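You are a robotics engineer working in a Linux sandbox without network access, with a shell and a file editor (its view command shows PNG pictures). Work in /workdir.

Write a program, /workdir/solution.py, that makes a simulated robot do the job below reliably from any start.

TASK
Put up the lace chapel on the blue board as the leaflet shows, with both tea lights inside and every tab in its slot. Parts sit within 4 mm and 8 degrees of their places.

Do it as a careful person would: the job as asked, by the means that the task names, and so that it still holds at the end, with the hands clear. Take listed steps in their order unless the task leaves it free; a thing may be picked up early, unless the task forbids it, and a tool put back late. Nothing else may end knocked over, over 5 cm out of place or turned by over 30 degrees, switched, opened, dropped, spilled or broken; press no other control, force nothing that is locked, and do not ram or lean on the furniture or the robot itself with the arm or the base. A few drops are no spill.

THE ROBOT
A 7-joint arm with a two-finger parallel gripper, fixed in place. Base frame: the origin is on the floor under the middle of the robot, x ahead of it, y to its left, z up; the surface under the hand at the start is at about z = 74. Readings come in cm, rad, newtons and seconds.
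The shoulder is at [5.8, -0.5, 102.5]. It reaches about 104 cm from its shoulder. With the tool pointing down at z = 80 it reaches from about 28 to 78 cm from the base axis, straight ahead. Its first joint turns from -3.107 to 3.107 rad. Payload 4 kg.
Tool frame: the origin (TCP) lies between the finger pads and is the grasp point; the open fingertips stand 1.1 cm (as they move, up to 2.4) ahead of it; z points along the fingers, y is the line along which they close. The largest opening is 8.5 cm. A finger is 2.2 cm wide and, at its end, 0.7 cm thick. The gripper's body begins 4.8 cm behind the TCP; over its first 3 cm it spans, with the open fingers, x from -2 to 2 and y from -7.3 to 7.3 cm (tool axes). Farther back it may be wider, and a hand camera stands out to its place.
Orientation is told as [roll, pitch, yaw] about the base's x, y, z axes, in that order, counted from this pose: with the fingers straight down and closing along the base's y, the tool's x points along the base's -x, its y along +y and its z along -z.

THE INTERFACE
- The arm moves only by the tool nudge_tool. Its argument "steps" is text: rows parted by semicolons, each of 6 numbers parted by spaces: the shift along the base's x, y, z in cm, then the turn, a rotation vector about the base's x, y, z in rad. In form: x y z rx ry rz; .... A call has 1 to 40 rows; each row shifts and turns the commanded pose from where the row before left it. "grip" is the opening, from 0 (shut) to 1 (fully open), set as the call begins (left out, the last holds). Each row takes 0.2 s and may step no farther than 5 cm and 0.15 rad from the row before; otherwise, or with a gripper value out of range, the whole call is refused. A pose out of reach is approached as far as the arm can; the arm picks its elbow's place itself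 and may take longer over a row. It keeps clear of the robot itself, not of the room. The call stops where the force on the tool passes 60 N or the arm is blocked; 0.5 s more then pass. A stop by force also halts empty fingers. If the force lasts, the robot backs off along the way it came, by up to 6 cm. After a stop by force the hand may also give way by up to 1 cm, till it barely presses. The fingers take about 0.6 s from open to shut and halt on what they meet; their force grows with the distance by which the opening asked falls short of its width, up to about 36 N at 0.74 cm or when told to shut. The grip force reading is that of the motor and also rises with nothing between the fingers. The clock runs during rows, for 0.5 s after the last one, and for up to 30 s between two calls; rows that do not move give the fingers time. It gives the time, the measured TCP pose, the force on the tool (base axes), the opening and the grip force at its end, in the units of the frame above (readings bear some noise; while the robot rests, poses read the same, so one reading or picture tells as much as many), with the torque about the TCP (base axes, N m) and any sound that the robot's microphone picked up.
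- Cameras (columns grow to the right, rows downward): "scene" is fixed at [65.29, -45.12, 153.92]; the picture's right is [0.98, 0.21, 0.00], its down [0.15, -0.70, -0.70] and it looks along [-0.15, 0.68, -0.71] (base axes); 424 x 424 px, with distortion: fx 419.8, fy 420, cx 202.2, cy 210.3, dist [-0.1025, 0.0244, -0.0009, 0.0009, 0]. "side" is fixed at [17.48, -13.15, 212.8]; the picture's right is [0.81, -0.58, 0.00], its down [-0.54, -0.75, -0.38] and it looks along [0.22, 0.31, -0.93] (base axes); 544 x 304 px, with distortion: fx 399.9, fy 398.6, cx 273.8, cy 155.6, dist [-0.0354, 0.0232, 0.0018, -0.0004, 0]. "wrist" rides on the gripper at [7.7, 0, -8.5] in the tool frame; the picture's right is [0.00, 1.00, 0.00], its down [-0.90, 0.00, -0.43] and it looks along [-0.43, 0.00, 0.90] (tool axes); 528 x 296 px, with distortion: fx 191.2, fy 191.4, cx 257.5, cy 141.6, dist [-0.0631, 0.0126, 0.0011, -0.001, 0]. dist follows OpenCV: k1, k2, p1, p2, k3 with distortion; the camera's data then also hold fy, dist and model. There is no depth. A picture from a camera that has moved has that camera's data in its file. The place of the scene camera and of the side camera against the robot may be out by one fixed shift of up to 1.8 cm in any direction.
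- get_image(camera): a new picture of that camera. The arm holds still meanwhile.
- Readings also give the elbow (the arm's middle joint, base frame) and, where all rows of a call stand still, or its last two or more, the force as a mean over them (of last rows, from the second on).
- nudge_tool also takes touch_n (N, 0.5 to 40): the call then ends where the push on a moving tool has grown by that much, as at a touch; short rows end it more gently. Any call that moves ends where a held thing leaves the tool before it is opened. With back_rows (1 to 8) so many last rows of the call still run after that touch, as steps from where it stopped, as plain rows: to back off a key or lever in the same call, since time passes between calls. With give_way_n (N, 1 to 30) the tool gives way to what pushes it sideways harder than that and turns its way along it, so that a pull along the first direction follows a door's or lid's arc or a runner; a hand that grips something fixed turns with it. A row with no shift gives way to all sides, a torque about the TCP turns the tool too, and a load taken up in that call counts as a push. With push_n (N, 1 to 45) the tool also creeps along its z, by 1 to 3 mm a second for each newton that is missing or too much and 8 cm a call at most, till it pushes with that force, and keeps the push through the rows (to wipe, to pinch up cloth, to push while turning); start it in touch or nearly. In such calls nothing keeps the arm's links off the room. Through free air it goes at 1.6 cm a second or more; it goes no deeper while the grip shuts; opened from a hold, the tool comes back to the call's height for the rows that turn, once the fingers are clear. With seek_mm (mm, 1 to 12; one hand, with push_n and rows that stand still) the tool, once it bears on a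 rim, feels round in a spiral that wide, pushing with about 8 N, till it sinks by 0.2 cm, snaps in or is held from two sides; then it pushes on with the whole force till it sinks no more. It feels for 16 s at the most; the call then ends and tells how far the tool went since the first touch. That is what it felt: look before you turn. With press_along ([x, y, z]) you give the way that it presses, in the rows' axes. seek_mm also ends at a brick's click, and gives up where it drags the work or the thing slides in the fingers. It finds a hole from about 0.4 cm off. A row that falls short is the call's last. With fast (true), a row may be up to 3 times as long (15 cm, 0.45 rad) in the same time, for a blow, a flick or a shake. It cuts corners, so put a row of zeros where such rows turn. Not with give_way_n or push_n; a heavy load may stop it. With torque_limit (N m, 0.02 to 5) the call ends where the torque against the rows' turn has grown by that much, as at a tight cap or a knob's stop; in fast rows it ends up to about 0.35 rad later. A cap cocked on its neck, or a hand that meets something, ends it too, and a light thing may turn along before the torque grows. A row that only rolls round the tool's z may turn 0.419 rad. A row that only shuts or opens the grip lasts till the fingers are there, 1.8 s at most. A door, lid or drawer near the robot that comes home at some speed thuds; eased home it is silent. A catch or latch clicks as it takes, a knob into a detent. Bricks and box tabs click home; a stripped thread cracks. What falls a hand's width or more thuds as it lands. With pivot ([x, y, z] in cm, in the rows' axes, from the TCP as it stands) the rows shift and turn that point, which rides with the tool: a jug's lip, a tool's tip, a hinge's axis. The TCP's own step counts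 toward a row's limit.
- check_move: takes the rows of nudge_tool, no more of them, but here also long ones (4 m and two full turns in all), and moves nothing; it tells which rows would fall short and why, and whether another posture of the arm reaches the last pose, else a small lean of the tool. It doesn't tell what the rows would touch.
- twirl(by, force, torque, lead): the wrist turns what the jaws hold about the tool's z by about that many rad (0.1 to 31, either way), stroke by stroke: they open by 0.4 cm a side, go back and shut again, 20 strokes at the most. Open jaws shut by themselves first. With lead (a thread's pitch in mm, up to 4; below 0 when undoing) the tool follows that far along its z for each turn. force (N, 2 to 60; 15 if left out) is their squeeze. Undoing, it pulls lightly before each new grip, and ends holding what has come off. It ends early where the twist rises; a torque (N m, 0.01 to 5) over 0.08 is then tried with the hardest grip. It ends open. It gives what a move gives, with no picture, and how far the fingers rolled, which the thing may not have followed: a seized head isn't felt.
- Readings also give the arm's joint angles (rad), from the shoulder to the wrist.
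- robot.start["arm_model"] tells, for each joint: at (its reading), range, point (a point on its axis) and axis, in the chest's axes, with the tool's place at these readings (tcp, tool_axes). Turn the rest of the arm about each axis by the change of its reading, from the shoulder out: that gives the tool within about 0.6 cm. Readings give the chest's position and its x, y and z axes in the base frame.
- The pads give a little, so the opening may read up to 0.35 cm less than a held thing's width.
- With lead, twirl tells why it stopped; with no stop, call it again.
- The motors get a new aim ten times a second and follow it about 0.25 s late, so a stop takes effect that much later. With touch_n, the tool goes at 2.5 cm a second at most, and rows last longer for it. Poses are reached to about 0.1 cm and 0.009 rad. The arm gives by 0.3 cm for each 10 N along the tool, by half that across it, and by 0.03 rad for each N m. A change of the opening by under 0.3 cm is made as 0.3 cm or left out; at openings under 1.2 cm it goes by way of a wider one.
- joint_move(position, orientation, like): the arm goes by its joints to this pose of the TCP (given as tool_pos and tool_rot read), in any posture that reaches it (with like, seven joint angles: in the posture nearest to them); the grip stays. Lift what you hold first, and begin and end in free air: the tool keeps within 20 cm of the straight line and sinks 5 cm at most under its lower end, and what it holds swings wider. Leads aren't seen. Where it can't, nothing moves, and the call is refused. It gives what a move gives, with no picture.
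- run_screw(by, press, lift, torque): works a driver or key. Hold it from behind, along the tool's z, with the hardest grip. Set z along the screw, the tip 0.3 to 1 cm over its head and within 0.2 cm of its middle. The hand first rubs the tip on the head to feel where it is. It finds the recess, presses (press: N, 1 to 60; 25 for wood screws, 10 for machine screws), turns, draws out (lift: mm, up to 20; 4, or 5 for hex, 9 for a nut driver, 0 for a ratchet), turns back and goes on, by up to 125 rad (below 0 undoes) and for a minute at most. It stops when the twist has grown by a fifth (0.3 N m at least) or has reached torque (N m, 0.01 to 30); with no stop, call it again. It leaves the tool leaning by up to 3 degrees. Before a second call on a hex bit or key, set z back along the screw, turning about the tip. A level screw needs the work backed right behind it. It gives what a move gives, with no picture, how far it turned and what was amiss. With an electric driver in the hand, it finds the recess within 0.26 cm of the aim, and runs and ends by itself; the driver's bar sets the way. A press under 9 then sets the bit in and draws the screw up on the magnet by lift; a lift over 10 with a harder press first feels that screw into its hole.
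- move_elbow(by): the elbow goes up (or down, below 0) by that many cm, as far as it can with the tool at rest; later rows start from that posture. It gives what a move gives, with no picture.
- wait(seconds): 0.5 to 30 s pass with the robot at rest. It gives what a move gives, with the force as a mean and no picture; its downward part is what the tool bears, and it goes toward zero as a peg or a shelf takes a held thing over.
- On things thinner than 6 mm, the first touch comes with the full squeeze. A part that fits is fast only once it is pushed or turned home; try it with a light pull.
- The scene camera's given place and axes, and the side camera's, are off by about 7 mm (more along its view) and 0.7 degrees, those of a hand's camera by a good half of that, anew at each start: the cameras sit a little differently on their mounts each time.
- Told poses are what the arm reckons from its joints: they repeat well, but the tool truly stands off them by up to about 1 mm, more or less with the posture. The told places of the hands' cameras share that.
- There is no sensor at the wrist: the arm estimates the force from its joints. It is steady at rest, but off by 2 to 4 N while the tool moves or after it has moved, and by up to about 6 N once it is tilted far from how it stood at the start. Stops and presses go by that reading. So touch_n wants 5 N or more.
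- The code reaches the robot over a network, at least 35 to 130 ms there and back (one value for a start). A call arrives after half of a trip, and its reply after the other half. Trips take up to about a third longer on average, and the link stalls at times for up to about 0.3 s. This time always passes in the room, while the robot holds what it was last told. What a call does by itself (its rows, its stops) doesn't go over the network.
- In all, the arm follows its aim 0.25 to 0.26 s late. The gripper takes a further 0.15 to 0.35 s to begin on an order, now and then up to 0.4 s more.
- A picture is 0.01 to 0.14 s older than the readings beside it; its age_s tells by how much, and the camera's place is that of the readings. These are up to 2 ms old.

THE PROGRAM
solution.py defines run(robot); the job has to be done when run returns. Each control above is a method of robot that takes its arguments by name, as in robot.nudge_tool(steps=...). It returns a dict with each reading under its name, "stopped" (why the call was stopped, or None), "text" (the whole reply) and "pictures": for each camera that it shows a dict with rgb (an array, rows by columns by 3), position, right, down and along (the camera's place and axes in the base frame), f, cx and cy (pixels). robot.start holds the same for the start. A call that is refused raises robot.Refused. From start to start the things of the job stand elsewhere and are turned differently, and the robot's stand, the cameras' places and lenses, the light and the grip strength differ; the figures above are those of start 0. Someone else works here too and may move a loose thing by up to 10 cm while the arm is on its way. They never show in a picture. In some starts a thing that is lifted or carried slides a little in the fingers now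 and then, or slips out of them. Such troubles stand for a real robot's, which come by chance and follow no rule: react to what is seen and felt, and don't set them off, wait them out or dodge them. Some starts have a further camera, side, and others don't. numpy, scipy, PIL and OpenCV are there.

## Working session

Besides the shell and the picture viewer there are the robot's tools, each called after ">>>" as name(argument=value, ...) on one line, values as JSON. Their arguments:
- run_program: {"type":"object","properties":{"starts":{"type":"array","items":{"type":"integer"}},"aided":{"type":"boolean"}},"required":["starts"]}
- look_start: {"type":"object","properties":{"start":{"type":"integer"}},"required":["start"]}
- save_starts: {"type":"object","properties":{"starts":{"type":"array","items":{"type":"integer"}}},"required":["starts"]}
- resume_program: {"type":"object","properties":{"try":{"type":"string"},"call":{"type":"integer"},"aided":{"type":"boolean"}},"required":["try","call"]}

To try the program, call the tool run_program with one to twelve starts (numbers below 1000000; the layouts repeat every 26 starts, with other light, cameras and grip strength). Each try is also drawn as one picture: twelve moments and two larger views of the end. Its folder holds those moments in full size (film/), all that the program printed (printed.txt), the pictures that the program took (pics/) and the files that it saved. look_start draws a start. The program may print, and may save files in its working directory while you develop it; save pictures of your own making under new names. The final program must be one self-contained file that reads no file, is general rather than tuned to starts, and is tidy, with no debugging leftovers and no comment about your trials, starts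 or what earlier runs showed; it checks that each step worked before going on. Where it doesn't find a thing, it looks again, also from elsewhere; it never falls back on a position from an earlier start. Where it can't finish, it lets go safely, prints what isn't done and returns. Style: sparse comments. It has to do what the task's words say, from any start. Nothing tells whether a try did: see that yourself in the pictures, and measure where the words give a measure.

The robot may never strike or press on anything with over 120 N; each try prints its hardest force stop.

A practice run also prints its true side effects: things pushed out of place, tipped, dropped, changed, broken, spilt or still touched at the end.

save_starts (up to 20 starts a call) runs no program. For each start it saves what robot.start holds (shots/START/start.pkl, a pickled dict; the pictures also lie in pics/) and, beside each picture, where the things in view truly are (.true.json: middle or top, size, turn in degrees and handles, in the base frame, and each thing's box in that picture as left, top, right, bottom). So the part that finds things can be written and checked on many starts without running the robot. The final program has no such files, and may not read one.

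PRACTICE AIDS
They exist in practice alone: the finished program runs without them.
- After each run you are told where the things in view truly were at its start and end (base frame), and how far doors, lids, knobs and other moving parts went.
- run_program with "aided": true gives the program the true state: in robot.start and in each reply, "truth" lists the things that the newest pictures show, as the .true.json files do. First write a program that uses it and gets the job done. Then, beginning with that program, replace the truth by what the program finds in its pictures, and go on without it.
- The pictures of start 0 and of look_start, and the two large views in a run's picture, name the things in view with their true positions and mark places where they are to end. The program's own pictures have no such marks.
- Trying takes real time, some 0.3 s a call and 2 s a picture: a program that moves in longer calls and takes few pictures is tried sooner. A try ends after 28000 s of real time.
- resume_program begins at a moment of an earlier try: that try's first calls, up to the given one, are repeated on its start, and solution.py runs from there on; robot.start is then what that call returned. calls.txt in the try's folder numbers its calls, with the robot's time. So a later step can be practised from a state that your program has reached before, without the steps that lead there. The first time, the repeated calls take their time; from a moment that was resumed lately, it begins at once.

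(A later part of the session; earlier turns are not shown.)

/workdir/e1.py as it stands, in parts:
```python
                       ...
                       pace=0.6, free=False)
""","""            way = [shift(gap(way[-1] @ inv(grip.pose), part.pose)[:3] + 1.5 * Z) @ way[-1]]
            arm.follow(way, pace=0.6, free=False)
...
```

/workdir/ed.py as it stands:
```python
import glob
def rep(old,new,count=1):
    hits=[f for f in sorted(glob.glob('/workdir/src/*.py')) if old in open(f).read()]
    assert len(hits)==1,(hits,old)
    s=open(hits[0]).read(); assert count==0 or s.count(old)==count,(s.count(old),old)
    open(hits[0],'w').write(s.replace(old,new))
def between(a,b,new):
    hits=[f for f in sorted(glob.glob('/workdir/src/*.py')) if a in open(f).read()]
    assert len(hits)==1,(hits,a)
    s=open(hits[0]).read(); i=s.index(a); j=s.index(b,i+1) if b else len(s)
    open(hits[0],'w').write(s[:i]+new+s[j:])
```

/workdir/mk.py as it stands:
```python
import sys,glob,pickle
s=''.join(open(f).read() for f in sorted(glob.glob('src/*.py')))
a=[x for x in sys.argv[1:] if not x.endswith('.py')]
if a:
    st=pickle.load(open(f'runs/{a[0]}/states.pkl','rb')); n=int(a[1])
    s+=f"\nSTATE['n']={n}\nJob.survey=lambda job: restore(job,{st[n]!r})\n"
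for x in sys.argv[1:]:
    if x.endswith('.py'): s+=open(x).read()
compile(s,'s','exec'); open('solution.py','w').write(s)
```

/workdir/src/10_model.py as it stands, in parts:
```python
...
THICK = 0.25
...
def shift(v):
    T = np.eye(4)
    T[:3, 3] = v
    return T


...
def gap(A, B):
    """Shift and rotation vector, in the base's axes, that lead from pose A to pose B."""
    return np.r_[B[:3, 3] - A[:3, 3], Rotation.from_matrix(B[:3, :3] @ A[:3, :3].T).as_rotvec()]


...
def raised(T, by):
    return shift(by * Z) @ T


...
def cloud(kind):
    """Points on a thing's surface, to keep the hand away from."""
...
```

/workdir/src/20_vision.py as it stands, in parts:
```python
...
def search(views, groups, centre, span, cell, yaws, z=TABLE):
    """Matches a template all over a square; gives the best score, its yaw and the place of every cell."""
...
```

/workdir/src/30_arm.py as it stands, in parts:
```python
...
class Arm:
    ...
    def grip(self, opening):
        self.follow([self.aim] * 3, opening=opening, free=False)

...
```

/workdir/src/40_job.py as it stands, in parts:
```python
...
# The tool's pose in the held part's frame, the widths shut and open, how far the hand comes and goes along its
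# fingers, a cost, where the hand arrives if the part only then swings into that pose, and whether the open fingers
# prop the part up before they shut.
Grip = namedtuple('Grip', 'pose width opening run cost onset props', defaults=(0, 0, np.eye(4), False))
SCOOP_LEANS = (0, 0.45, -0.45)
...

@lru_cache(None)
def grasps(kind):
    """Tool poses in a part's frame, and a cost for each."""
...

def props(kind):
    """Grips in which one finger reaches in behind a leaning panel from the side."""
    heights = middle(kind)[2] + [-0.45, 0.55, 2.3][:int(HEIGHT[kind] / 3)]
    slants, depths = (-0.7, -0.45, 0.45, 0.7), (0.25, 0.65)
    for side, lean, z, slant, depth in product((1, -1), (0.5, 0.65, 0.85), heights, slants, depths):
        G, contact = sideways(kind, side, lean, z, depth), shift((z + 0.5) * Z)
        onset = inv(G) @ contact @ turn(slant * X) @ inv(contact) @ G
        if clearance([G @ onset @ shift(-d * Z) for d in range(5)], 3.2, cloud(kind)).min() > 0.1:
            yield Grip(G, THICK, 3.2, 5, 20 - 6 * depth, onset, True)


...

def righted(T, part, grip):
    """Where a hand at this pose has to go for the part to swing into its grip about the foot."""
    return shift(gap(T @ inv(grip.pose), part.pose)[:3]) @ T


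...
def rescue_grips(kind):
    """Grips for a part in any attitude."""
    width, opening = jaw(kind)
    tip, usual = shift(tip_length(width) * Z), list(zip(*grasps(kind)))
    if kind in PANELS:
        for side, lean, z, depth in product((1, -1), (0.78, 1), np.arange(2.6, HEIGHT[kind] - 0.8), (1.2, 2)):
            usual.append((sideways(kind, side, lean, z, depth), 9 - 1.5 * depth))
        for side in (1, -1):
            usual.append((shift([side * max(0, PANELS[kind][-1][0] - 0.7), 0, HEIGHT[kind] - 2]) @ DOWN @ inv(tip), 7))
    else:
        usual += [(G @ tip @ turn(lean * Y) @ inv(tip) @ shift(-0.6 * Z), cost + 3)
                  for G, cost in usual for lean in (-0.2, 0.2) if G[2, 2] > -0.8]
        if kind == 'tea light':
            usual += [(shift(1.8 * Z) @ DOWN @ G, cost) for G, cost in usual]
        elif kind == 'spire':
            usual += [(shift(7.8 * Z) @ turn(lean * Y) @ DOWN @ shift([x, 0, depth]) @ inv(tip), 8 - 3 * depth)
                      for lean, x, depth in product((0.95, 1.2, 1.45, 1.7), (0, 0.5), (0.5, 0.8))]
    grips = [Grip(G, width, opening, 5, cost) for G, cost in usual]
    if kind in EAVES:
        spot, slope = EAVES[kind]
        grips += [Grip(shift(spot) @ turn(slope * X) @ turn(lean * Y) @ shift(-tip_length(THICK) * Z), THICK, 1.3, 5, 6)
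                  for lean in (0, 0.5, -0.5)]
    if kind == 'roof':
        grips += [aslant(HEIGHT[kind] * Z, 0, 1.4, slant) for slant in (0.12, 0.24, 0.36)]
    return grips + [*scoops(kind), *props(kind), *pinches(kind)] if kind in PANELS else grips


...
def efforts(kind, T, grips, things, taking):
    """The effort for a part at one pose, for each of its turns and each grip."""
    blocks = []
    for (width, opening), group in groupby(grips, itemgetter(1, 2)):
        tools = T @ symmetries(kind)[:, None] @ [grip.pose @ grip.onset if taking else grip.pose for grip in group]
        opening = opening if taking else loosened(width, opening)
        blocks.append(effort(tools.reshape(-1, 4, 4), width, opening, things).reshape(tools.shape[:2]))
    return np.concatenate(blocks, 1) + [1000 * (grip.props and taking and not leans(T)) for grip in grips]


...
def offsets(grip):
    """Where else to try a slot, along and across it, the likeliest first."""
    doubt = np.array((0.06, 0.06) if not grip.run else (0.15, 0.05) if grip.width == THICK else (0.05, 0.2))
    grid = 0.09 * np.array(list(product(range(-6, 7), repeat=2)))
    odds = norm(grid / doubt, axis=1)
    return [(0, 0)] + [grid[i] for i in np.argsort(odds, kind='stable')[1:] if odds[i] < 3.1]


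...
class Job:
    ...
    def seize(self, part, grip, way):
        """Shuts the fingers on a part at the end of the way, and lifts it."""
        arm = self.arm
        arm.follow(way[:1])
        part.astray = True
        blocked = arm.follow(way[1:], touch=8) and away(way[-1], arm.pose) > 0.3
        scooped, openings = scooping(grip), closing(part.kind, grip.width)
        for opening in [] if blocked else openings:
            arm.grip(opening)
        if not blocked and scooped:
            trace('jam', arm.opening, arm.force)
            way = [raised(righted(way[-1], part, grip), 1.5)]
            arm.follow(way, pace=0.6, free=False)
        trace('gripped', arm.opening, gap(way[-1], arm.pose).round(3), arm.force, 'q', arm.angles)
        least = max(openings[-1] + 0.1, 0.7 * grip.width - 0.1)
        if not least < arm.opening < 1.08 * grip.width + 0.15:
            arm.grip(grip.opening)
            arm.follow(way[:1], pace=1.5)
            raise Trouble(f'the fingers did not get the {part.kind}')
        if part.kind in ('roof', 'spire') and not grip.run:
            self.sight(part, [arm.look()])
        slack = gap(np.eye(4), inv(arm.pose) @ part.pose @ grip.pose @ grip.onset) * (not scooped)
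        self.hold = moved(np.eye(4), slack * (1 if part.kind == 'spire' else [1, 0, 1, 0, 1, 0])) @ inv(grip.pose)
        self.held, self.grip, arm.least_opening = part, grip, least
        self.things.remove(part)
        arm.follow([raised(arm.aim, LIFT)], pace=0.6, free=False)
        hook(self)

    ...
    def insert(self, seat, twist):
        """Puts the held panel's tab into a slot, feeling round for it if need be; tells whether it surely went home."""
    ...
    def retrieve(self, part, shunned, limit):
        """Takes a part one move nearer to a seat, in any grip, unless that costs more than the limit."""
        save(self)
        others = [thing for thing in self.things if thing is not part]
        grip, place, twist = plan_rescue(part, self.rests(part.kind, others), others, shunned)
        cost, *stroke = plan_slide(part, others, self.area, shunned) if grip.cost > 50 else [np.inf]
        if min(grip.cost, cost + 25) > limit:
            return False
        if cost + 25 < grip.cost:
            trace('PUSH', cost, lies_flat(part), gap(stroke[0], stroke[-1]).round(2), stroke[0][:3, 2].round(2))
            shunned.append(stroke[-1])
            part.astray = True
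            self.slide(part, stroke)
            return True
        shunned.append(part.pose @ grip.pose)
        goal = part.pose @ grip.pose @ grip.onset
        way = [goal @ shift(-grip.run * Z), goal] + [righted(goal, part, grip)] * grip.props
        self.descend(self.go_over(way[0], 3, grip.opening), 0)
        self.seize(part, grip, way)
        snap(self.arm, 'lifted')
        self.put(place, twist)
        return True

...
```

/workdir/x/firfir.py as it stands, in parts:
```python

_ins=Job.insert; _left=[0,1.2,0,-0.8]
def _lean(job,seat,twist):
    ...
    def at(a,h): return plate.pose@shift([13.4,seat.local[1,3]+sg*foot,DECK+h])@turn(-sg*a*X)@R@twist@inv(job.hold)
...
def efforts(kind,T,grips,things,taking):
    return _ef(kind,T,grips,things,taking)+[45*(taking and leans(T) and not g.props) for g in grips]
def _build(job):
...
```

```bash
cd /workdir && for r in runs/067_*; do echo $r; grep "FORCED\|FOUND\|RESCUE\|jam\|TROUBLE\|PUSH\|spare\|review\|SLID" $r/log.txt | python3 -c "
import sys,re
for l in sys.stdin:
    if 'FOUND' in l: k,T=eval(l[23:]); print(l[:4],l[12:22],T[2])
    elif 'RESCUE' in l: print(l[:4],re.sub(r'\(own.*?w ','w ',l[12:].strip())[:75])
    else: print(l[:4],l[12:].strip()[:50])
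" | head -48; grep TRY $r/log.txt | wc -l; done
```

```text
runs/067_start599
  60 TROUBLE the part left the tool [ 49.96 -26.83  11.
  80 FOUND 1.71 [-0.043, -0.999, -0.012, 76.322]
  80 RESCUE cost 30.8 = pick 12.0 w (2, 3.4) at [-0.  -2.3 -0. ] dir [ 0.    0.9
 123 FOUND 1.76 [0.021, 1.0, -0.0, 75.903]
 123 RESCUE cost 12.5 = pick 12.4 w (0.25, 2.5) at [-0.   0.  10.5] dir [ 0.  0.
 130 jam 0.76 [-0.2 -3.2  1.6]
 169 FOUND 1.46 [0.004, -0.008, 1.0, 74.535]
 180 TROUBLE the part left the tool [ 55.17 -12.93  59.
 199 FOUND 1.78 [0.005, 1.0, 0.001, 76.238]
 199 RESCUE cost 30.5 = pick 11.8 w (2, 3.4) at [-0.  -2.3 -0. ] dir [ 0.    0.9
 242 FOUND 1.73 [0.007, 1.0, 0.002, 75.92]
 242 RESCUE cost 12.5 = pick 12.3 w (0.25, 2.5) at [-0.   0.  10.5] dir [ 0.  0.
 249 jam 0.8 [-1.  -5.   3.1]
 288 FOUND 1.39 [-0.005, -0.007, 1.0, 74.462]
 320 SLID -0.03
 345 FORCED lean 0 0.3
 365 FOUND 1.50 [-0.001, 0.238, 0.971, 75.448]
 365 RESCUE cost 1.3 = pick 1.1 w (0.25, 1.3) at [-0.   0.   7.7] dir [ 0.  0. -
 407 FOUND 1.44 [-0.003, -0.003, 1.0, 74.616]
 418 FORCED lean 1.2 0.3
 439 FOUND 1.44 [-0.005, 0.472, 0.882, 75.777]
 439 RESCUE cost 35.6 = pick 34.1 w (0.25, 3.2) at [-3.4  0.   5.2] dir [ 0.75  
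 445 jam 0.0 [-0.1 -0.2  1.1]
 448 TROUBLE the fingers did not get the fir [ 49.95 -3
 464 FOUND 1.60 [0.042, 0.999, -0.009, 75.964]
 464 RESCUE cost 30.5 = pick 11.9 w (2, 3.4) at [-0.  -2.3 -0. ] dir [ 0.    0.9
 507 FOUND 1.74 [-0.001, 1.0, -0.001, 75.919]
 507 RESCUE cost 12.4 = pick 12.2 w (0.25, 2.5) at [-0.   0.  10.5] dir [ 0.  0.
 514 jam 0.8 [-0.7 -2.2  3.3]
 554 FOUND 1.48 [0.003, 0.001, 1.0, 74.467]
 565 FORCED lean 0 0.3
 585 FOUND 1.50 [0.003, 0.23, 0.973, 75.396]
 585 RESCUE cost 1.3 = pick 1.1 w (0.25, 1.3) at [-0.   0.   7.7] dir [ 0.  0. -
 627 FOUND 1.45 [0.008, 0.008, 1.0, 74.607]
 638 FORCED lean -0.8 0.3
 660 FOUND 1.60 [0.001, -1.0, 0.007, 75.898]
 660 RESCUE cost 30.4 = pick 11.8 w (2, 3.4) at [-0.  -2.3 -0. ] dir [ 0.    0.9
 703 FOUND 1.75 [0.004, 1.0, -0.006, 75.93]
 703 RESCUE cost 12.4 = pick 12.2 w (0.25, 2.5) at [-0.   0.  10.5] dir [ 0.  0.
 710 jam 0.8 [ 0.5 -3.1  2.3]
 721 TROUBLE the part left the tool [  49.7   -35.08 -1
 740 FOUND 1.44 [-0.006, -0.011, 1.0, 74.494]
 756 spare fence 0.00
 756 spare fir 0.00
 756 review True
7
runs/067_start628
 110 SLID -0.09
 150 FORCED lean 0 0.3
 151 TROUBLE forced [ 36.18 -23.71  -3.59] 83.18
 170 FOUND 1.44 [-0.008, -0.238, 0.971, 75.538]
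 170 RESCUE cost 1.1 = pick 1.0 w (0.25, 1.3) at [-0.   0.   7.7] dir [ 0.  0. -
 198 SLID 0.09
 229 FOUND 1.46 [0.004, 0.008, 1.0, 74.48]
 240 FORCED lean 1.2 0.3
 260 FOUND 1.38 [-0.02, 0.443, 0.896, 75.75]
 260 RESCUE cost 60.2 = pick 59.3 w (0.25, 3.2) at [-3.1  0.   5.5] dir [ 0.61  
 260 PUSH 20.683853027830192 False [ 2.98 -0.31  0.    
 282 FOUND 1.80 [0.015, -1.0, -0.002, 75.897]
 282 RESCUE cost 32.6 = pick 13.6 w (2, 3.4) at [ 0.  -2.4 -0. ] dir [0.   0.89 
 293 TROUBLE the fingers did not get the fir [  36.63  
 311 FOUND 1.73 [-0.005, 1.0, 0.002, 75.897]
 311 RESCUE cost 31.3 = pick 12.7 w (2, 3.4) at [ 0.   2.3 -0. ] dir [ 0.   -0.9
 355 FOUND 1.56 [-0.036, 0.999, 0.004, 75.854]
 355 RESCUE cost 12.1 = pick 12.1 w (0.25, 2.5) at [-0.   0.  10.5] dir [ 0.  0.
 361 jam 0.73 [0.1 1.6 2.8]
 386 SLID 0.08
 436 FOUND 1.49 [0.004, 0.014, 1.0, 74.481]
 447 FORCED lean 0 0.3
 468 FOUND 1.58 [-0.006, -0.612, 0.791, 75.818]
 468 RESCUE cost 20.3 = pick 18.8 w (0.25, 3.2) at [-3.   0.   5.2] dir [ 0.75  
 474 jam 0.0 [-1.7  0.7 -2.3]
 477 TROUBLE the fingers did not get the fir [ 39.23 -2
 493 FOUND 1.75 [-0.01, 1.0, 0.003, 75.888]
 493 RESCUE cost 30.3 = pick 11.8 w (2, 3.4) at [ 0.   2.3 -0. ] dir [ 0.   -0.9
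 536 FOUND 1.64 [-0.025, 1.0, 0.002, 75.853]
 536 RESCUE cost 12.1 = pick 12.1 w (0.25, 2.5) at [-0.   0.  10.5] dir [ 0.  0.
 542 jam 0.73 [0.9 0.6 1.4]
 567 SLID 0.12
 598 FOUND 1.46 [-0.012, 0.002, 1.0, 74.443]
 609 FORCED lean -0.8 0.3
 630 FOUND 1.66 [0.014, -1.0, -0.005, 75.94]
 630 RESCUE cost 30.3 = pick 12.0 w (2, 3.4) at [-0.  -2.3 -0. ] dir [ 0.    0.9
 674 FOUND 1.55 [-0.03, 1.0, -0.006, 75.907]
 674 RESCUE cost 12.2 = pick 12.1 w (0.25, 2.5) at [-0.   0.  10.5] dir [ 0.  0.
 680 jam 0.76 [1.1 1.4 3.8]
 705 SLID 0.04
 753 SLID -0.04
 790 FOUND 1.49 [-0.003, 0.017, 1.0, 74.478]
 808 spare fence 0.03
 808 spare fir 0.00
 808 review False
23
runs/067_start630
 122 FORCED lean 0 0.3
 123 TROUBLE forced [ 34.87  34.33 134.11] 83.24
 143 FOUND 1.45 [-0.003, -0.001, 1.0, 74.57]
 155 FORCED lean 1.2 0.3
 177 FOUND 1.23 [0.014, -0.479, 0.878, 75.761]
 177 RESCUE cost 35.4 = pick 34.0 w (0.25, 3.2) at [-3.4  0.   5.2] dir [ 0.75  
 183 jam 0.0 [-3.3  1.6 -2.7]
 186 TROUBLE the fingers did not get the fir [ 35.03  2
 203 FOUND 1.77 [-0.004, 1.0, 0.005, 75.873]
 203 RESCUE cost 31.5 = pick 12.6 w (2, 3.4) at [ 0.   2.3 -0. ] dir [ 0.   -0.9
 249 FOUND 1.69 [-0.007, 1.0, 0.002, 75.91]
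 249 RESCUE cost 12.4 = pick 12.1 w (0.25, 2.5) at [-0.   0.  10.5] dir [ 0.  0.
 255 jam 0.77 [-4.2  1.1  4.6]
 295 FOUND 1.55 [-0.002, -0.002, 1.0, 74.62]
 306 FORCED lean 0 0.3
 327 FOUND 1.66 [-0.0, -0.229, 0.974, 75.445]
 327 RESCUE cost 1.5 = pick 1.2 w (0.25, 1.3) at [-0.   0.   7.7] dir [ 0.  0. -
 370 FOUND 1.56 [0.003, -0.005, 1.0, 74.562]
 382 FORCED lean -0.8 0.3
 402 FOUND 1.74 [0.034, 0.999, -0.014, 75.951]
 402 RESCUE cost 30.7 = pick 11.8 w (2, 3.4) at [ 0.   2.3 -0. ] dir [ 0.   -0.9
 449 FOUND 1.68 [-0.018, 1.0, -0.001, 75.906]
 449 RESCUE cost 12.4 = pick 12.1 w (0.25, 2.5) at [-0.   0.  10.5] dir [ 0.  0.
 455 jam 0.77 [-4.2  0.   2.2]
 494 FOUND 1.55 [0.001, -0.004, 1.0, 74.617]
 508 spare fence 0.00
 508 spare fir 0.00
 508 review True
5
runs/067_start631
  61 TROUBLE the part left the tool [ 38.21  38.45 -39.
  80 FOUND 1.28 [0.009, -0.0, 1.0, 74.465]
 123 FORCED lean 0 0.3
 124 TROUBLE forced [ 57.18  19.2  -39.74] 83.23
 143 FOUND 1.03 [0.006, 0.226, 0.974, 75.344]
 159 FOUND 1.07 [0.007, 0.224, 0.975, 75.34]
 159 RESCUE cost 1.6 = pick 1.4 w (0.25, 1.3) at [-0.   0.   8.4] dir [ 0.  0. -
 202 FOUND 1.35 [-0.006, -0.002, 1.0, 74.424]
 213 FORCED lean 1.2 0.3
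 234 FOUND 1.17 [0.007, -0.474, 0.88, 75.713]
 234 RESCUE cost 35.6 = pick 34.1 w (0.25, 3.2) at [-3.4  0.   5.2] dir [ 0.75  
 240 jam 0.0 [0.2 0.7 0.4]
 243 TROUBLE the fingers did not get the fir [ 56.51  2
 259 FOUND 1.48 [0.009, 1.0, 0.006, 75.878]
 259 RESCUE cost 30.9 = pick 12.3 w (2, 3.4) at [-0.  -2.3 -0. ] dir [ 0.    0.9
 301 FOUND 1.25 [-0.022, 1.0, 0.003, 75.868]
 301 RESCUE cost 12.3 = pick 12.2 w (0.25, 2.5) at [-0.   0.  10.5] dir [ 0.  0.
 307 jam 0.72 [ 2.3 -0.8  4.5]
 344 FOUND 1.33 [0.002, 0.0, 1.0, 74.478]
 371 FOUND 1.33 [0.002, 0.009, 1.0, 74.39]
 382 FORCED lean -0.8 0.3
 403 FOUND 1.38 [0.019, 1.0, 0.009, 75.859]
 403 RESCUE cost 30.4 = pick 11.8 w (2, 3.4) at [-0.  -2.3 -0. ] dir [ 0.    0.9
 447 FOUND 1.24 [-0.007, 1.0, 0.001, 75.886]
 447 RESCUE cost 12.3 = pick 12.2 w (0.25, 2.5) at [-0.   0.  10.5] dir [ 0.  0.
 453 jam 0.8 [-0.5 -2.2  3.9]
 490 FOUND 1.34 [-0.006, 0.006, 1.0, 74.413]
 504 spare fence 0.00
 504 spare fir 0.00
 504 review True
4
```

```bash
cd /workdir && tail -18 runs/067_start628/log.txt | cut -c1-150; cat > /tmp/e.py <<'E'
import sys; sys.path.insert(0,'/workdir')
from ed import *
rep(" + [righted(goal, part, grip)] * grip.props","")
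E
python3 /tmp/e.py; sed -i 's/_left=\[0,1.2,0,-0.8\]/_left=[0.45,1.2,0.3,0.7]/' x/firfir.py; python3 mk.py x/firfir.py
```

```text
 808 1314.8    fit 0.00 0 0.23 [ 66.5 -19.6  79.4] [ 0.11  0.98 -0.18] old 0.00
 808 1314.8    fit 0.00 0 0.47 [ 70.4 -16.   75.7] [-0.76  0.2   0.62] old 0.00
 808 1314.8    fit 0.00 0 1.0 [ 70.2 -19.   75.9] [-0.  1.  0.] old 0.00
 808 1314.8    fit 0.00 0 1.0 [ 70.  -21.7  75.9] [-0.02  1.    0.  ] old 0.00
 808 1314.8    fit 0.00 0 1.0 [ 67.5 -24.9  75.9] [0.99 0.11 0.  ] old 0.00
 808 1314.8    fit 0.00 0 1.0 [ 70.2 -19.   75.9] [-0.  1.  0.] old 0.00
 808 1314.8    fit 0.00 0 0.54 [ 74.8 -14.4  75.9] [-1. -0. -0.] old 0.00
 808 1314.8    fit 0.00 0 1.0 [70.2 -9.8 75.9] [ 0. -1. -0.] old 0.00
 808 1314.8    fit 0.00 0 0.11 [ 65.6 -14.4  75.9] [1. 0. 0.] old 0.00
 808 1314.8 spare fir 0.00
 808 1314.8 presence fir 0.24 966
 808 1314.8 presence fir 0.44 2463
 808 1314.8 presence fir 0.55 2567
 808 1314.8 sight spire n 97 support 23.8 share 0.73 [33.68 19.5  70.86] moved [-0.12 -0.35 -0.94]
 808 1314.8 sight roof n 210 support 52.4 share 0.46 [56.44 14.83 11.46] moved [ 0.18 -0.15 -0.2 ]
 808 1314.8    others [([56.44, 14.86, 11.63], [216.0, 53.44, 0.48]), ([56.44, 14.87, 11.65], [220.0, 53.44, 0.51]), ([56.66, 14.19, 2.79], [76.0, 13.
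 808 1314.8 review False
 810 1331.2 snap end
```

>>> run_program(starts=[631,630,601])

```text
start 631: the program ran to its end; ended at 2484 s after 1074 calls; force stops 0; side effects: none; picture: runs/068_start631/film.png
truly, at the start (base frame, cm): blue slotted board middle [45.7, 26.4, 75.1], turned -40.0 degrees; lace fence middle [18.8, 32.9, 76.8], turned -45.0 degrees; lace fence middle [21.4, 35.6, 76.8], turned -45.0 degrees; lace fence middle [24.1, 38.3, 76.8], turned -45.0 degrees; lace fence middle [26.8, 41.0, 76.8], turned -45.0 degrees; tall lace wall middle [29.5, 43.8, 81.1], turned -45.0 degrees; tall lace wall middle [32.2, 46.5, 81.1], turned -45.0 degrees; tall lace wall middle [34.9, 49.2, 81.1], turned -45.0 degrees; tall lace wall middle [37.5, 51.9, 81.1], turned -45.0 degrees; lace fir middle [58.0, 2.8, 79.2], turned -53.0 degrees; lace fir middle [61.1, 5.1, 79.2], turned -53.0 degrees; lace fir middle [64.1, 7.4, 79.2], turned -53.0 degrees; long lace wall middle [67.2, 9.6, 77.9], turned -53.0 degrees; long lace wall middle [70.2, 11.9, 77.9], turned -53.0 degrees; lace gable middle [73.3, 14.2, 79.9], turned -53.0 degrees; lace gable middle [76.3, 16.4, 79.9], turned -53.0 degrees
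truly, at the end (base frame, cm): blue slotted board middle [45.7, 26.4, 75.1], turned -40.0 degrees; lace fence middle [18.8, 32.9, 76.8], turned -45.0 degrees; lace fence middle [21.4, 35.6, 76.8], turned -45.0 degrees; lace fence middle [24.1, 38.3, 76.8], turned -45.0 degrees; lace fence middle [26.8, 41.0, 76.8], turned -45.0 degrees; tall lace wall middle [29.5, 43.8, 81.1], turned -45.0 degrees; tall lace wall middle [32.2, 46.5, 81.1], turned -45.0 degrees; tall lace wall middle [34.9, 49.2, 81.1], turned -45.0 degrees; tall lace wall middle [37.5, 51.9, 81.1], turned -45.0 degrees; lace fir middle [59.5, 22.0, 79.2], turned -40.0 degrees; lace fir middle [38.2, 38.4, 79.2], turned -40.0 degrees; lace fir middle [55.6, 17.4, 79.2], turned 140.0 degrees; long lace wall middle [67.7, 9.6, 77.9], turned -49.0 degrees; long lace wall middle [70.5, 12.1, 77.9], turned -49.0 degrees; lace gable middle [73.4, 14.6, 79.9], turned -49.0 degrees; lace gable middle [76.3, 17.1, 79.9], turned -49.0 degrees
Not in place: 2 x tea light, 2 x long wall, 2 x gable, 4 x tall wall, 1 x spire, 1 x roof, 4 x fence

start 630: the program ran to its end; ended at 1856 s after 1277 calls; force stops 0; side effects: none; picture: runs/068_start630/film.png
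truly, at the start (base frame, cm): blue slotted board middle [45.5, 25.8, 75.1], turned 134.0 degrees; lace fence middle [22.3, 36.8, 76.8], turned -45.0 degrees; lace fence middle [25.0, 39.5, 76.8], turned -45.0 degrees; lace fence middle [27.7, 42.2, 76.8], turned -45.0 degrees; lace fence middle [30.4, 44.9, 76.8], turned -45.0 degrees; tall lace wall middle [33.1, 47.7, 81.1], turned -45.0 degrees; tall lace wall middle [35.8, 50.3, 81.1], turned -45.0 degrees; tall lace wall middle [38.5, 53.0, 81.1], turned -45.0 degrees; tall lace wall middle [41.2, 55.7, 81.1], turned -45.0 degrees; lace fir middle [61.7, 4.4, 79.2], turned -38.0 degrees; lace fir middle [64.0, 7.4, 79.2], turned -38.0 degrees; lace fir middle [66.4, 10.4, 79.2], turned -38.0 degrees; long lace wall middle [68.7, 13.4, 77.9], turned -38.0 degrees; long lace wall middle [71.0, 16.4, 77.9], turned -38.0 degrees; lace gable middle [73.4, 19.4, 79.9], turned -38.0 degrees; lace gable middle [75.7, 22.4, 79.9], turned -38.0 degrees
truly, at the end (base frame, cm): blue slotted board middle [44.7, 25.1, 75.1], turned 138.0 degrees; lace fence middle [22.3, 36.8, 76.8], turned -45.0 degrees; lace fence middle [24.9, 39.6, 76.8], turned -45.0 degrees; lace fence middle [27.7, 42.2, 76.8], turned -45.0 degrees; lace fence middle [30.4, 44.9, 76.8], turned -45.0 degrees; tall lace wall middle [33.1, 47.7, 81.1], turned -45.0 degrees; tall lace wall middle [35.8, 50.3, 81.1], turned -45.0 degrees; tall lace wall middle [38.5, 53.0, 81.1], turned -45.0 degrees; tall lace wall middle [41.2, 55.7, 81.1], turned -45.0 degrees; lace fir middle [51.7, 12.8, 79.2], turned -42.0 degrees; lace fir middle [31.0, 30.0, 79.2], turned 138.0 degrees; lace fir middle [35.1, 34.5, 79.2], turned -42.0 degrees; long lace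 wall middle [68.6, 13.3, 77.9], turned -38.0 degrees; long lace wall middle [70.9, 16.3, 77.9], turned -38.0 degrees; lace gable middle [73.3, 19.3, 79.9], turned -38.0 degrees; lace gable middle [75.6, 22.3, 79.9], turned -38.0 degrees
Not in place: 2 x tea light, 2 x long wall, 2 x gable, 4 x tall wall, 1 x spire, 1 x roof, 4 x fence

start 601: the program ran to its end; ended at 3901 s after 2119 calls; force stops 0; side effects: none; picture: runs/068_start601/film.png
truly, at the start (base frame, cm): blue slotted board middle [49.2, 28.7, 75.1], turned -65.0 degrees; lace fence middle [24.2, 39.3, 76.8], turned -45.0 degrees; lace fence middle [26.9, 42.0, 76.8], turned -45.0 degrees; lace fence middle [29.6, 44.7, 76.8], turned -45.0 degrees; lace fence middle [32.3, 47.4, 76.8], turned -45.0 degrees; tall lace wall middle [35.1, 50.1, 81.1], turned -45.0 degrees; tall lace wall middle [37.8, 52.8, 81.1], turned -45.0 degrees; tall lace wall middle [40.5, 55.5, 81.1], turned -45.0 degrees; tall lace wall middle [43.2, 58.2, 81.1], turned -45.0 degrees; lace fir middle [61.8, 4.4, 79.2], turned -48.0 degrees; lace fir middle [64.6, 7.0, 79.2], turned -48.0 degrees; lace fir middle [67.4, 9.5, 79.2], turned -48.0 degrees; long lace wall middle [70.2, 12.1, 77.9], turned -48.0 degrees; long lace wall middle [73.0, 14.7, 77.9], turned -48.0 degrees; lace gable middle [75.9, 17.2, 79.9], turned -48.0 degrees; lace gable middle [78.7, 19.8, 79.9], turned -48.0 degrees
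truly, at the end (base frame, cm): blue slotted board middle [48.0, 28.0, 75.1], turned -70.0 degrees; lace fence middle [24.2, 39.3, 76.8], turned -45.0 degrees; lace fence middle [26.9, 42.0, 76.8], turned -45.0 degrees; lace fence middle [29.6, 44.7, 76.8], turned -45.0 degrees; lace fence middle [32.3, 47.4, 76.8], turned -45.0 degrees; tall lace wall middle [35.1, 50.1, 81.1], turned -45.0 degrees; tall lace wall middle [37.8, 52.8, 81.1], turned -45.0 degrees; tall lace wall middle [40.5, 55.5, 81.1], turned -45.0 degrees; tall lace wall middle [43.2, 58.2, 81.1], turned -45.0 degrees; lace fir middle [47.8, 42.1, 79.2], turned 109.0 degrees; lace fir middle [52.0, 15.1, 79.2], turned -70.0 degrees; lace fir middle [57.7, 17.2, 79.2], turned -71.0 degrees; long lace wall middle [70.3, 11.9, 77.9], turned -47.0 degrees; long lace wall middle [73.0, 14.5, 77.9], turned -47.0 degrees; lace gable middle [75.8, 17.1, 79.9], turned -47.0 degrees; lace gable middle [78.6, 19.7, 79.9], turned -47.0 degrees
Not in place: 2 x tea light, 2 x long wall, 2 x gable, 4 x tall wall, 1 x spire, 1 x roof, 4 x fence
```

```bash
cd /workdir && cat > st2.py <<'E'
import sys,re,glob
for r in sorted(glob.glob('runs/'+sys.argv[1])):
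    print(r); tries=[]; cur=''
    for l in open(r+'/log.txt'):
        s=l[12:].strip()
        if s.startswith('TRY'): tries.append(s); continue
        if not re.match('FORCED|FOUND|RESCUE|jam|TROUBLE|PUSH|SLID|gripped',s) or 'forced' in s: continue
        if s.startswith('SLID'): cur+=' S'+s[5:]; continue
        if tries: cur+=' tries %d [%s]'%(len(tries),tries[-1][8:]); tries=[]
        if s.startswith('FORCED'): print(cur); cur='* '+l[:4]+s[11:]
        elif 'FOUND' in l: k,T=eval(l[23:]); print(cur); cur='   %s up %.2f x %.2f z %.1f'%(l[:4],T[2][2],T[2][0],T[2][3])
        elif 'RESCUE' in l: cur+=' c%s %s'%(s.split()[2],re.search(r'w \(.*?\)',s)[0])+(re.search(r' at.*dir.{7}',s)[0] if '3.2)' in s else '')
        elif 'gripped' in l: cur+=' g'+s.split()[1]
        else: cur+=' '+s[:28]
    print(cur)
E
python3 st2.py '068_*' | cut -c1-190 | head -90
```

```text
runs/068_start601
 g0.24 tries 1 [0 0 left 0.01] g0.24 tries 1 [0 0 left 0.01] g0.24
*  122 0.45 0.3
    143 up 0.82 x 0.00 z 75.8 c24.3 w (0.25, 3.2) at [-3.4  0.   5.2] dir [ 0.75 jam 0.24 [2.5 0.  1.3] g0.24 S0.84 S-0.03 tries 11 [0.44 0.0 left 0.31]
    282 up 1.00 x -0.00 z 74.6 g0.24
*  293 1.2 0.3
    314 up 0.88 x 0.00 z 75.8 c35.7 w (0.25, 3.2) at [-3.4  0.   5.2] dir [ 0.75 jam 0.24 [ 0.8 -3.3  4.2] g0.24 S-0.24 tries 5 [-0.18 0.0 left 0.05]
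    404 up 1.00 x -0.00 z 74.6 g0.24
*  415 0.3 0.3
    436 up 0.80 x 0.00 z 75.7 c31.9 w (0.25, 3.2) at [-2.7  0.   5.5] dir [ 0.61 jam 0.28 [ 1.9 -2.3  9.1] g0.24 S-0.40 S-0.02 S0.17 S-0.06 S-0.03 tries 30 [0.45 0.0 left 1.17] TROUBLE the f
    726 up 0.78 x -0.00 z 75.8 c21.5 w (0.25, 3.2) at [-3.1  0.   5.5] dir [ 0.61 jam 0.24 [0.7 0.9 6.4] g0.24 S-0.22 S-0.03 S-0.01 S-0.03 S-0.02 tries 30 [0.45 0.0 left 1.13] TROUBLE the fi
   1008 up 0.79 x 0.01 z 75.8 c20.7 w (0.25, 3.2) at [2.7 0.  5.5] dir [-0.61 jam 0.0 [-0.4 -0.8 -1.3] g0.0 TROUBLE the fingers did not 
   1035 up -0.00 x 0.01 z 75.9 c30.9 w (2, 3.4) g2.0 TROUBLE the part left the to
   1065 up -0.00 x -0.02 z 75.9 c31.5 w (2, 3.4) g2.0
   1110 up 0.00 x -0.00 z 75.9 c12.5 w (0.25, 2.5) jam 0.76 [ 0.8 -1.4  5.4] g0.24 tries 1 [0 0 left 0.04]
   1154 up 1.00 x -0.01 z 74.6 g0.24
* 1165 0.7 0.3
   1186 up 0.81 x -0.00 z 75.8 c32.0 w (0.25, 3.2) at [-2.7  0.   5.5] dir [ 0.61 jam 0.0 [ 0.3  1.  -1.3] g0.0 TROUBLE the fingers did not 
   1212 up 0.01 x 0.03 z 74.0 c1000.4 w (0.25, 1.3)
   1228 up 0.01 x 0.00 z 74.1 c1000.4 w (0.25, 1.3) PUSH 61.24481736033818 True 
   1256 up 0.01 x 0.00 z 74.1 c1000.4 w (0.25, 1.3)
   1272 up 0.01 x 0.01 z 74.1 c1000.4 w (0.25, 1.3) PUSH 61.240653863054284 True
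   1299 up 0.01 x 0.01 z 74.1 c1000.4 w (0.25, 1.3)
   1316 up -0.00 x 0.01 z 74.1 c1000.4 w (0.25, 1.3) PUSH 61.2802029361827 True [
   1344 up 0.01 x 0.00 z 74.1 c1000.4 w (0.25, 1.3)
   1361 up 0.01 x -0.00 z 74.1 c1000.4 w (0.25, 1.3) PUSH 61.276592289728995 True
   1389 up 0.00 x -0.01 z 74.1 c1000.4 w (0.25, 1.3)
   1406 up 0.01 x 0.02 z 74.0 c1000.4 w (0.25, 1.3) PUSH 63.0824297963969 True [
   1434 up 0.01 x 0.01 z 74.1 c1000.4 w (0.25, 1.3)
   1450 up 0.01 x -0.00 z 74.1 c1000.4 w (0.25, 1.3) PUSH 63.078179871065714 True
   1478 up 0.01 x 0.01 z 74.1 c1000.4 w (0.25, 1.3)
   1495 up 0.01 x 0.01 z 74.0 c1000.4 w (0.25, 1.3) PUSH 63.07828159652146 True 
   1522 up 0.01 x 0.01 z 74.1 c88.8 w (2, 3.4)
   1538 up 0.01 x 0.00 z 74.1 c88.8 w (2, 3.4) PUSH 63.07862278485602 True 
   1566 up 0.01 x 0.01 z 74.0 c1000.4 w (0.25, 1.3)
   1583 up 0.01 x 0.01 z 74.0 c1000.4 w (0.25, 1.3) PUSH 63.58479895088517 True 
   1611 up 0.01 x 0.00 z 74.0 c1000.4 w (0.25, 1.3)
   1628 up 0.01 x 0.00 z 74.1 c1000.4 w (0.25, 1.3) PUSH 63.03663797779349 True 
   1655 up 0.01 x -0.00 z 74.1 c1000.4 w (0.25, 1.3)
   1671 up 0.01 x 0.01 z 74.0 c1000.4 w (0.25, 1.3) PUSH 61.283641805086134 True
   1698 up 0.01 x -0.02 z 74.1 c1000.4 w (0.25, 1.3)
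   1714 up -0.00 x 0.01 z 74.1 c1000.4 w (0.25, 1.3) PUSH 61.75368723510391 True 
   1741 up 0.00 x -0.03 z 74.1 c1000.4 w (0.25, 1.3)
   1757 up 0.00 x -0.02 z 74.0 c1000.4 w (0.25, 1.3) PUSH 55.050129178377325 True
   1784 up 0.01 x -0.02 z 74.0 c1000.4 w (0.25, 1.3)
   1800 up 0.01 x -0.01 z 74.1 c1000.4 w (0.25, 1.3) PUSH 63.543431153014 True [-
   1828 up 0.01 x -0.02 z 74.1 c159.1 w (2, 3.4)
   1845 up 0.01 x 0.00 z 74.1 c159.1 w (2, 3.4) PUSH 47.96019778361518 True 
   1873 up 0.01 x -0.01 z 74.1 c50.1 w (4.6, 6.0) g4.32 TROUBLE the fingers did not 
   1901 up 0.00 x 0.02 z 74.1 c51.8 w (4.6, 6.0) g4.32 TROUBLE the fingers did not 
   1929 up 0.01 x 0.00 z 74.1 c58.7 w (4.6, 6.0) g4.12 TROUBLE the fingers did not 
   1955 up -0.00 x 0.01 z 74.1 c60.2 w (4.6, 6.0)
   1972 up 0.01 x 0.01 z 74.1 c60.2 w (4.6, 6.0) g4.52 TROUBLE the part left the to
   2000 up 0.01 x 0.02 z 74.1 c66.8 w (4.6, 6.0)
   2016 up 0.01 x 0.00 z 74.1 c66.8 w (4.6, 6.0) g4.56 TROUBLE the part left the to
   2052 up 0.00 x 0.00 z 75.9 c12.5 w (0.25, 2.5) jam 0.8 [ 1.3 -0.5  6.3] g0.24 tries 1 [0 0 left 0.02]
   2097 up 1.00 x -0.00 z 74.6
runs/068_start630
 g0.24 tries 1 [0 0 left -0.01] g0.24 tries 1 [0 0 left -0.02] g0.24
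*  119 0.45 0.3
    140 up 0.82 x -0.00 z 75.8 c33.7 w (0.25, 3.2) at [-2.8  0.   5.7] dir [ 0.48 jam 0.24 [-3.9  1.8  9.2] g0.24 S-0.26 S-0.02 S-0.03 S-0.03 S-0.07 tries 30 [0.45 0.0 left 0.92] TROUBLE the
    430 up 0.82 x 0.16 z 75.9 c21.7 w (0.25, 3.2) at [-3.   0.   5.2] dir [ 0.75 jam 0.24 [-4.1 -0.9 -2.7] g0.24 S0.54 S-0.02 tries 12 [-0.44 0.0 left 0.26]
    572 up 1.00 x -0.00 z 74.6 g0.24
*  583 1.2 0.3
    603 up 0.87 x -0.00 z 75.8 c35.5 w (0.25, 3.2) at [-3.4  0.   5.2] dir [ 0.75 jam 0.24 [-0.2  1.5  3.1] g0.24 S-0.44 S-0.05 S-0.03 S-0.09 S-0.01 tries 30 [0.45 0.0 left 1.06] TROUBLE the
    893 up 0.01 x -0.01 z 75.9 c31.9 w (2, 3.4) g1.99
    942 up -0.01 x 0.02 z 75.9 c12.5 w (0.25, 2.5) jam 0.79 [-4.7 -2.2  3.9] g0.24 tries 1 [0 0 left 0.04]
    988 up 1.00 x -0.01 z 74.6 g0.24
*  999 0.3 0.3
   1021 up 0.81 x -0.01 z 75.8 c30.2 w (0.25, 3.2) at [-3.4  0.   5.2] dir [ 0.75 jam 0.0 [-4.1  1.2 -1.5] g0.0 TROUBLE the fingers did not 
   1050 up 0.01 x -0.02 z 75.9 c32.6 w (2, 3.4) g1.97
   1095 up 0.01 x 0.00 z 75.9 c12.5 w (0.25, 2.5) jam 0.79 [-5.3  0.8  4. ] g0.24 tries 1 [0 0 left -0.00]
   1143 up 1.00 x -0.00 z 74.6 g0.24
* 1155 0.7 0.3
   1176 up 0.84 x -0.00 z 75.8 c35.5 w (0.25, 3.2) at [-3.4  0.   5.2] dir [ 0.75 jam 0.24 [-1.   2.   2.7] g0.24 tries 1 [0 0 left 0.66]
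   1216 up 0.93 x 0.35 z 75.5 c0.7 w (0.25, 1.3) g0.24 tries 1 [0 0 left -0.05]
   1258 up 1.00 x -0.01 z 74.5
runs/068_start631
 g0.24 tries 1 [0 0 left 0.01] g0.24 tries 1 [0 0 left -0.00] g0.24
*  119 0.45 0.3
    139 up 0.83 x 0.02 z 75.7 c33.7 w (0.25, 3.2) at [-2.8  0.   5.7] dir [ 0.48 jam 0.0 [ 0.4  2.9 -0.5] g0.0 TROUBLE the fingers did not 
    165 up 0.00 x -0.01 z 75.9 c32.6 w (2, 3.4) g1.96
    210 up 0.01 x 0.01 z 75.8 c12.4 w (0.25, 2.5) jam 0.8 [-0.4 -1.1  4.3] g0.24 S-0.07 tries 2 [0 0 left 0.03]
    274 up 1.00 x 0.01 z 74.5 g0.24
*  285 1.2 0.3
    308 up 0.88 x -0.01 z 75.7 c60.3 w (0.25, 3.2) at [-3.1  0.   5.5] dir [ 0.61 PUSH 20.131329478303183 Fals
    330 up -0.20 x -0.42 z 76.0 c60.6 w (4.6, 6.0)
    347 up -0.19 x -0.43 z 76.0 c65.5 w (4.6, 6.0) g4.28 TROUBLE the fingers did not 
    374 up -0.19 x -0.42 z 75.9 c62.2 w (4.6, 6.0)
    391 up -0.20 x 0.42 z 76.0 c62.2 w (4.6, 6.0) g4.28 TROUBLE the fingers did not 
```

```bash
cd /workdir && python3 st2.py '068_start631' | cut -c1-170 | tail -22; cat > /tmp/e.py <<'E'
import sys; sys.path.insert(0,'/workdir')
from ed import *
rep("""# fingers, a cost, where the hand arrives if the part only then swings into that pose, and whether the open fingers
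# prop the part up before they shut.
Grip = namedtuple('Grip', 'pose width opening run cost onset props', defaults=(0, 0, np.eye(4), False))""",
"""# fingers, a cost, where the hand stands as it shuts, if the part only then swings into that pose, and whether it
# merely nips the side of a leaning panel.
Grip = namedtuple('Grip', 'pose width opening run cost onset nip', defaults=(0, 0, np.eye(4), False))""")
rep("def props(kind):","def nips(kind):")
rep("*props(kind)","*nips(kind)")
rep("grip.props and taking","grip.nip and taking")
rep("""3.2, cloud(kind)).min() > 0.1:
            yield Grip(G, THICK, 3.2, 5, 20 - 6 * depth, onset, True)""","""3.2, cloud(kind)).min() > 0.1:
            yield Grip(G, THICK, 3.2, 5, 38 - 3 * depth - 15 * lean, onset, True)""")
between('''def righted(T, part, grip):''','''@lru_cache(None)
def rescue_grips''','')
rep("way = [raised(righted(way[-1], part, grip), 1.5)]","way = [shift(gap(way[-1] @ inv(grip.pose), part.pose)[:3] + 1.5 * Z) @ way[-1]]")
rep('''    doubt = np.array((0.06, 0.06) if not grip.run else (0.15, 0.05) if grip.width == THICK else (0.05, 0.2))
    grid = 0.09 * np.array(list(product(range(-6, 7), repeat=2)))
''','''    doubt = np.array((0.06, 0.06) if not grip.run else (0.15, 0.05) if grip.width == THICK else (0.05, 0.2))
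    grid = 0.09 * np.array(list(product(range(-6, 7), repeat=2)))
    if grip.nip:
        doubt, grid = np.array((0.5, 0.035)), grid * [2.6, 1]
''')
E
python3 /tmp/e.py; sed -i 's/g.props/g.nip/; s/45\*(taking/60*(taking/; s/_left=\[0.45,1.2,0.3,0.7\]/_left=[0.45,0.3,0.6]/' x/firfir.py; python3 mk.py x/firfir.py
```

```text
    496 up -0.09 x -0.53 z 75.4 c125.6 w (2, 3.4)
    513 up -0.10 x -0.55 z 75.4 c125.6 w (2, 3.4) g3.4 TROUBLE the fingers did not 
    536 up -0.08 x -0.54 z 75.4 c132.9 w (2, 3.4)
    553 up -0.09 x -0.54 z 75.4 c132.9 w (2, 3.4) g3.4 TROUBLE the fingers did not 
    577 up -0.09 x -0.51 z 75.4 c119.9 w (2, 3.4)
    594 up -0.07 x 0.54 z 75.4 c133.6 w (2, 3.4) g3.4 TROUBLE the fingers did not 
    616 up -0.08 x -0.54 z 75.3 c113.7 w (2, 3.4)
    632 up -0.09 x -0.53 z 75.4 c113.7 w (2, 3.4) PUSH 60.91491009364692 False
    654 up 0.01 x -0.02 z 74.0 c31.6 w (2, 3.4) g2.0
    700 up 0.01 x 0.06 z 75.8 c12.3 w (0.25, 2.5) jam 0.84 [-0.6 -2.8  4.5] g0.24 tries 1 [0 0 left -0.02]
    745 up 1.00 x 0.01 z 74.5 g0.24
*  756 0.3 0.3
    777 up 0.81 x -0.01 z 75.7 c22.6 w (0.25, 3.2) at [-3.4  0.   5.2] dir [ 0.75 jam 0.0 [0.8 3.4 0.8] g0.0 TROUBLE the fingers did not 
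    803 up -0.24 x -0.24 z 76.3 c33.0 w (2, 3.4) g1.6 TROUBLE the fingers did not 
    829 up -0.24 x -0.17 z 76.2 c39.7 w (2, 3.4) g1.84
    871 up -0.00 x 0.01 z 75.9 c12.5 w (0.25, 2.5) jam 0.8 [ 1.4 -1.8  4.7] g0.24 tries 1 [0 0 left 0.08]
    917 up 1.00 x 0.01 z 74.5 g0.24
*  929 0.7 0.3
    951 up 0.83 x -0.00 z 75.8 c58.0 w (0.25, 3.2) at [-2.7  0.   5.5] dir [ 0.61 PUSH 19.513263369016478 Fals
    973 up -0.01 x 0.03 z 76.0 c30.4 w (2, 3.4) g2.0
   1016 up -0.00 x 0.06 z 75.9 c12.3 w (0.25, 2.5) jam 0.8 [-1.4 -2.3  5.6] g0.24 tries 1 [0 0 left 0.64]
   1057 up 1.00 x -0.01 z 74.4
```

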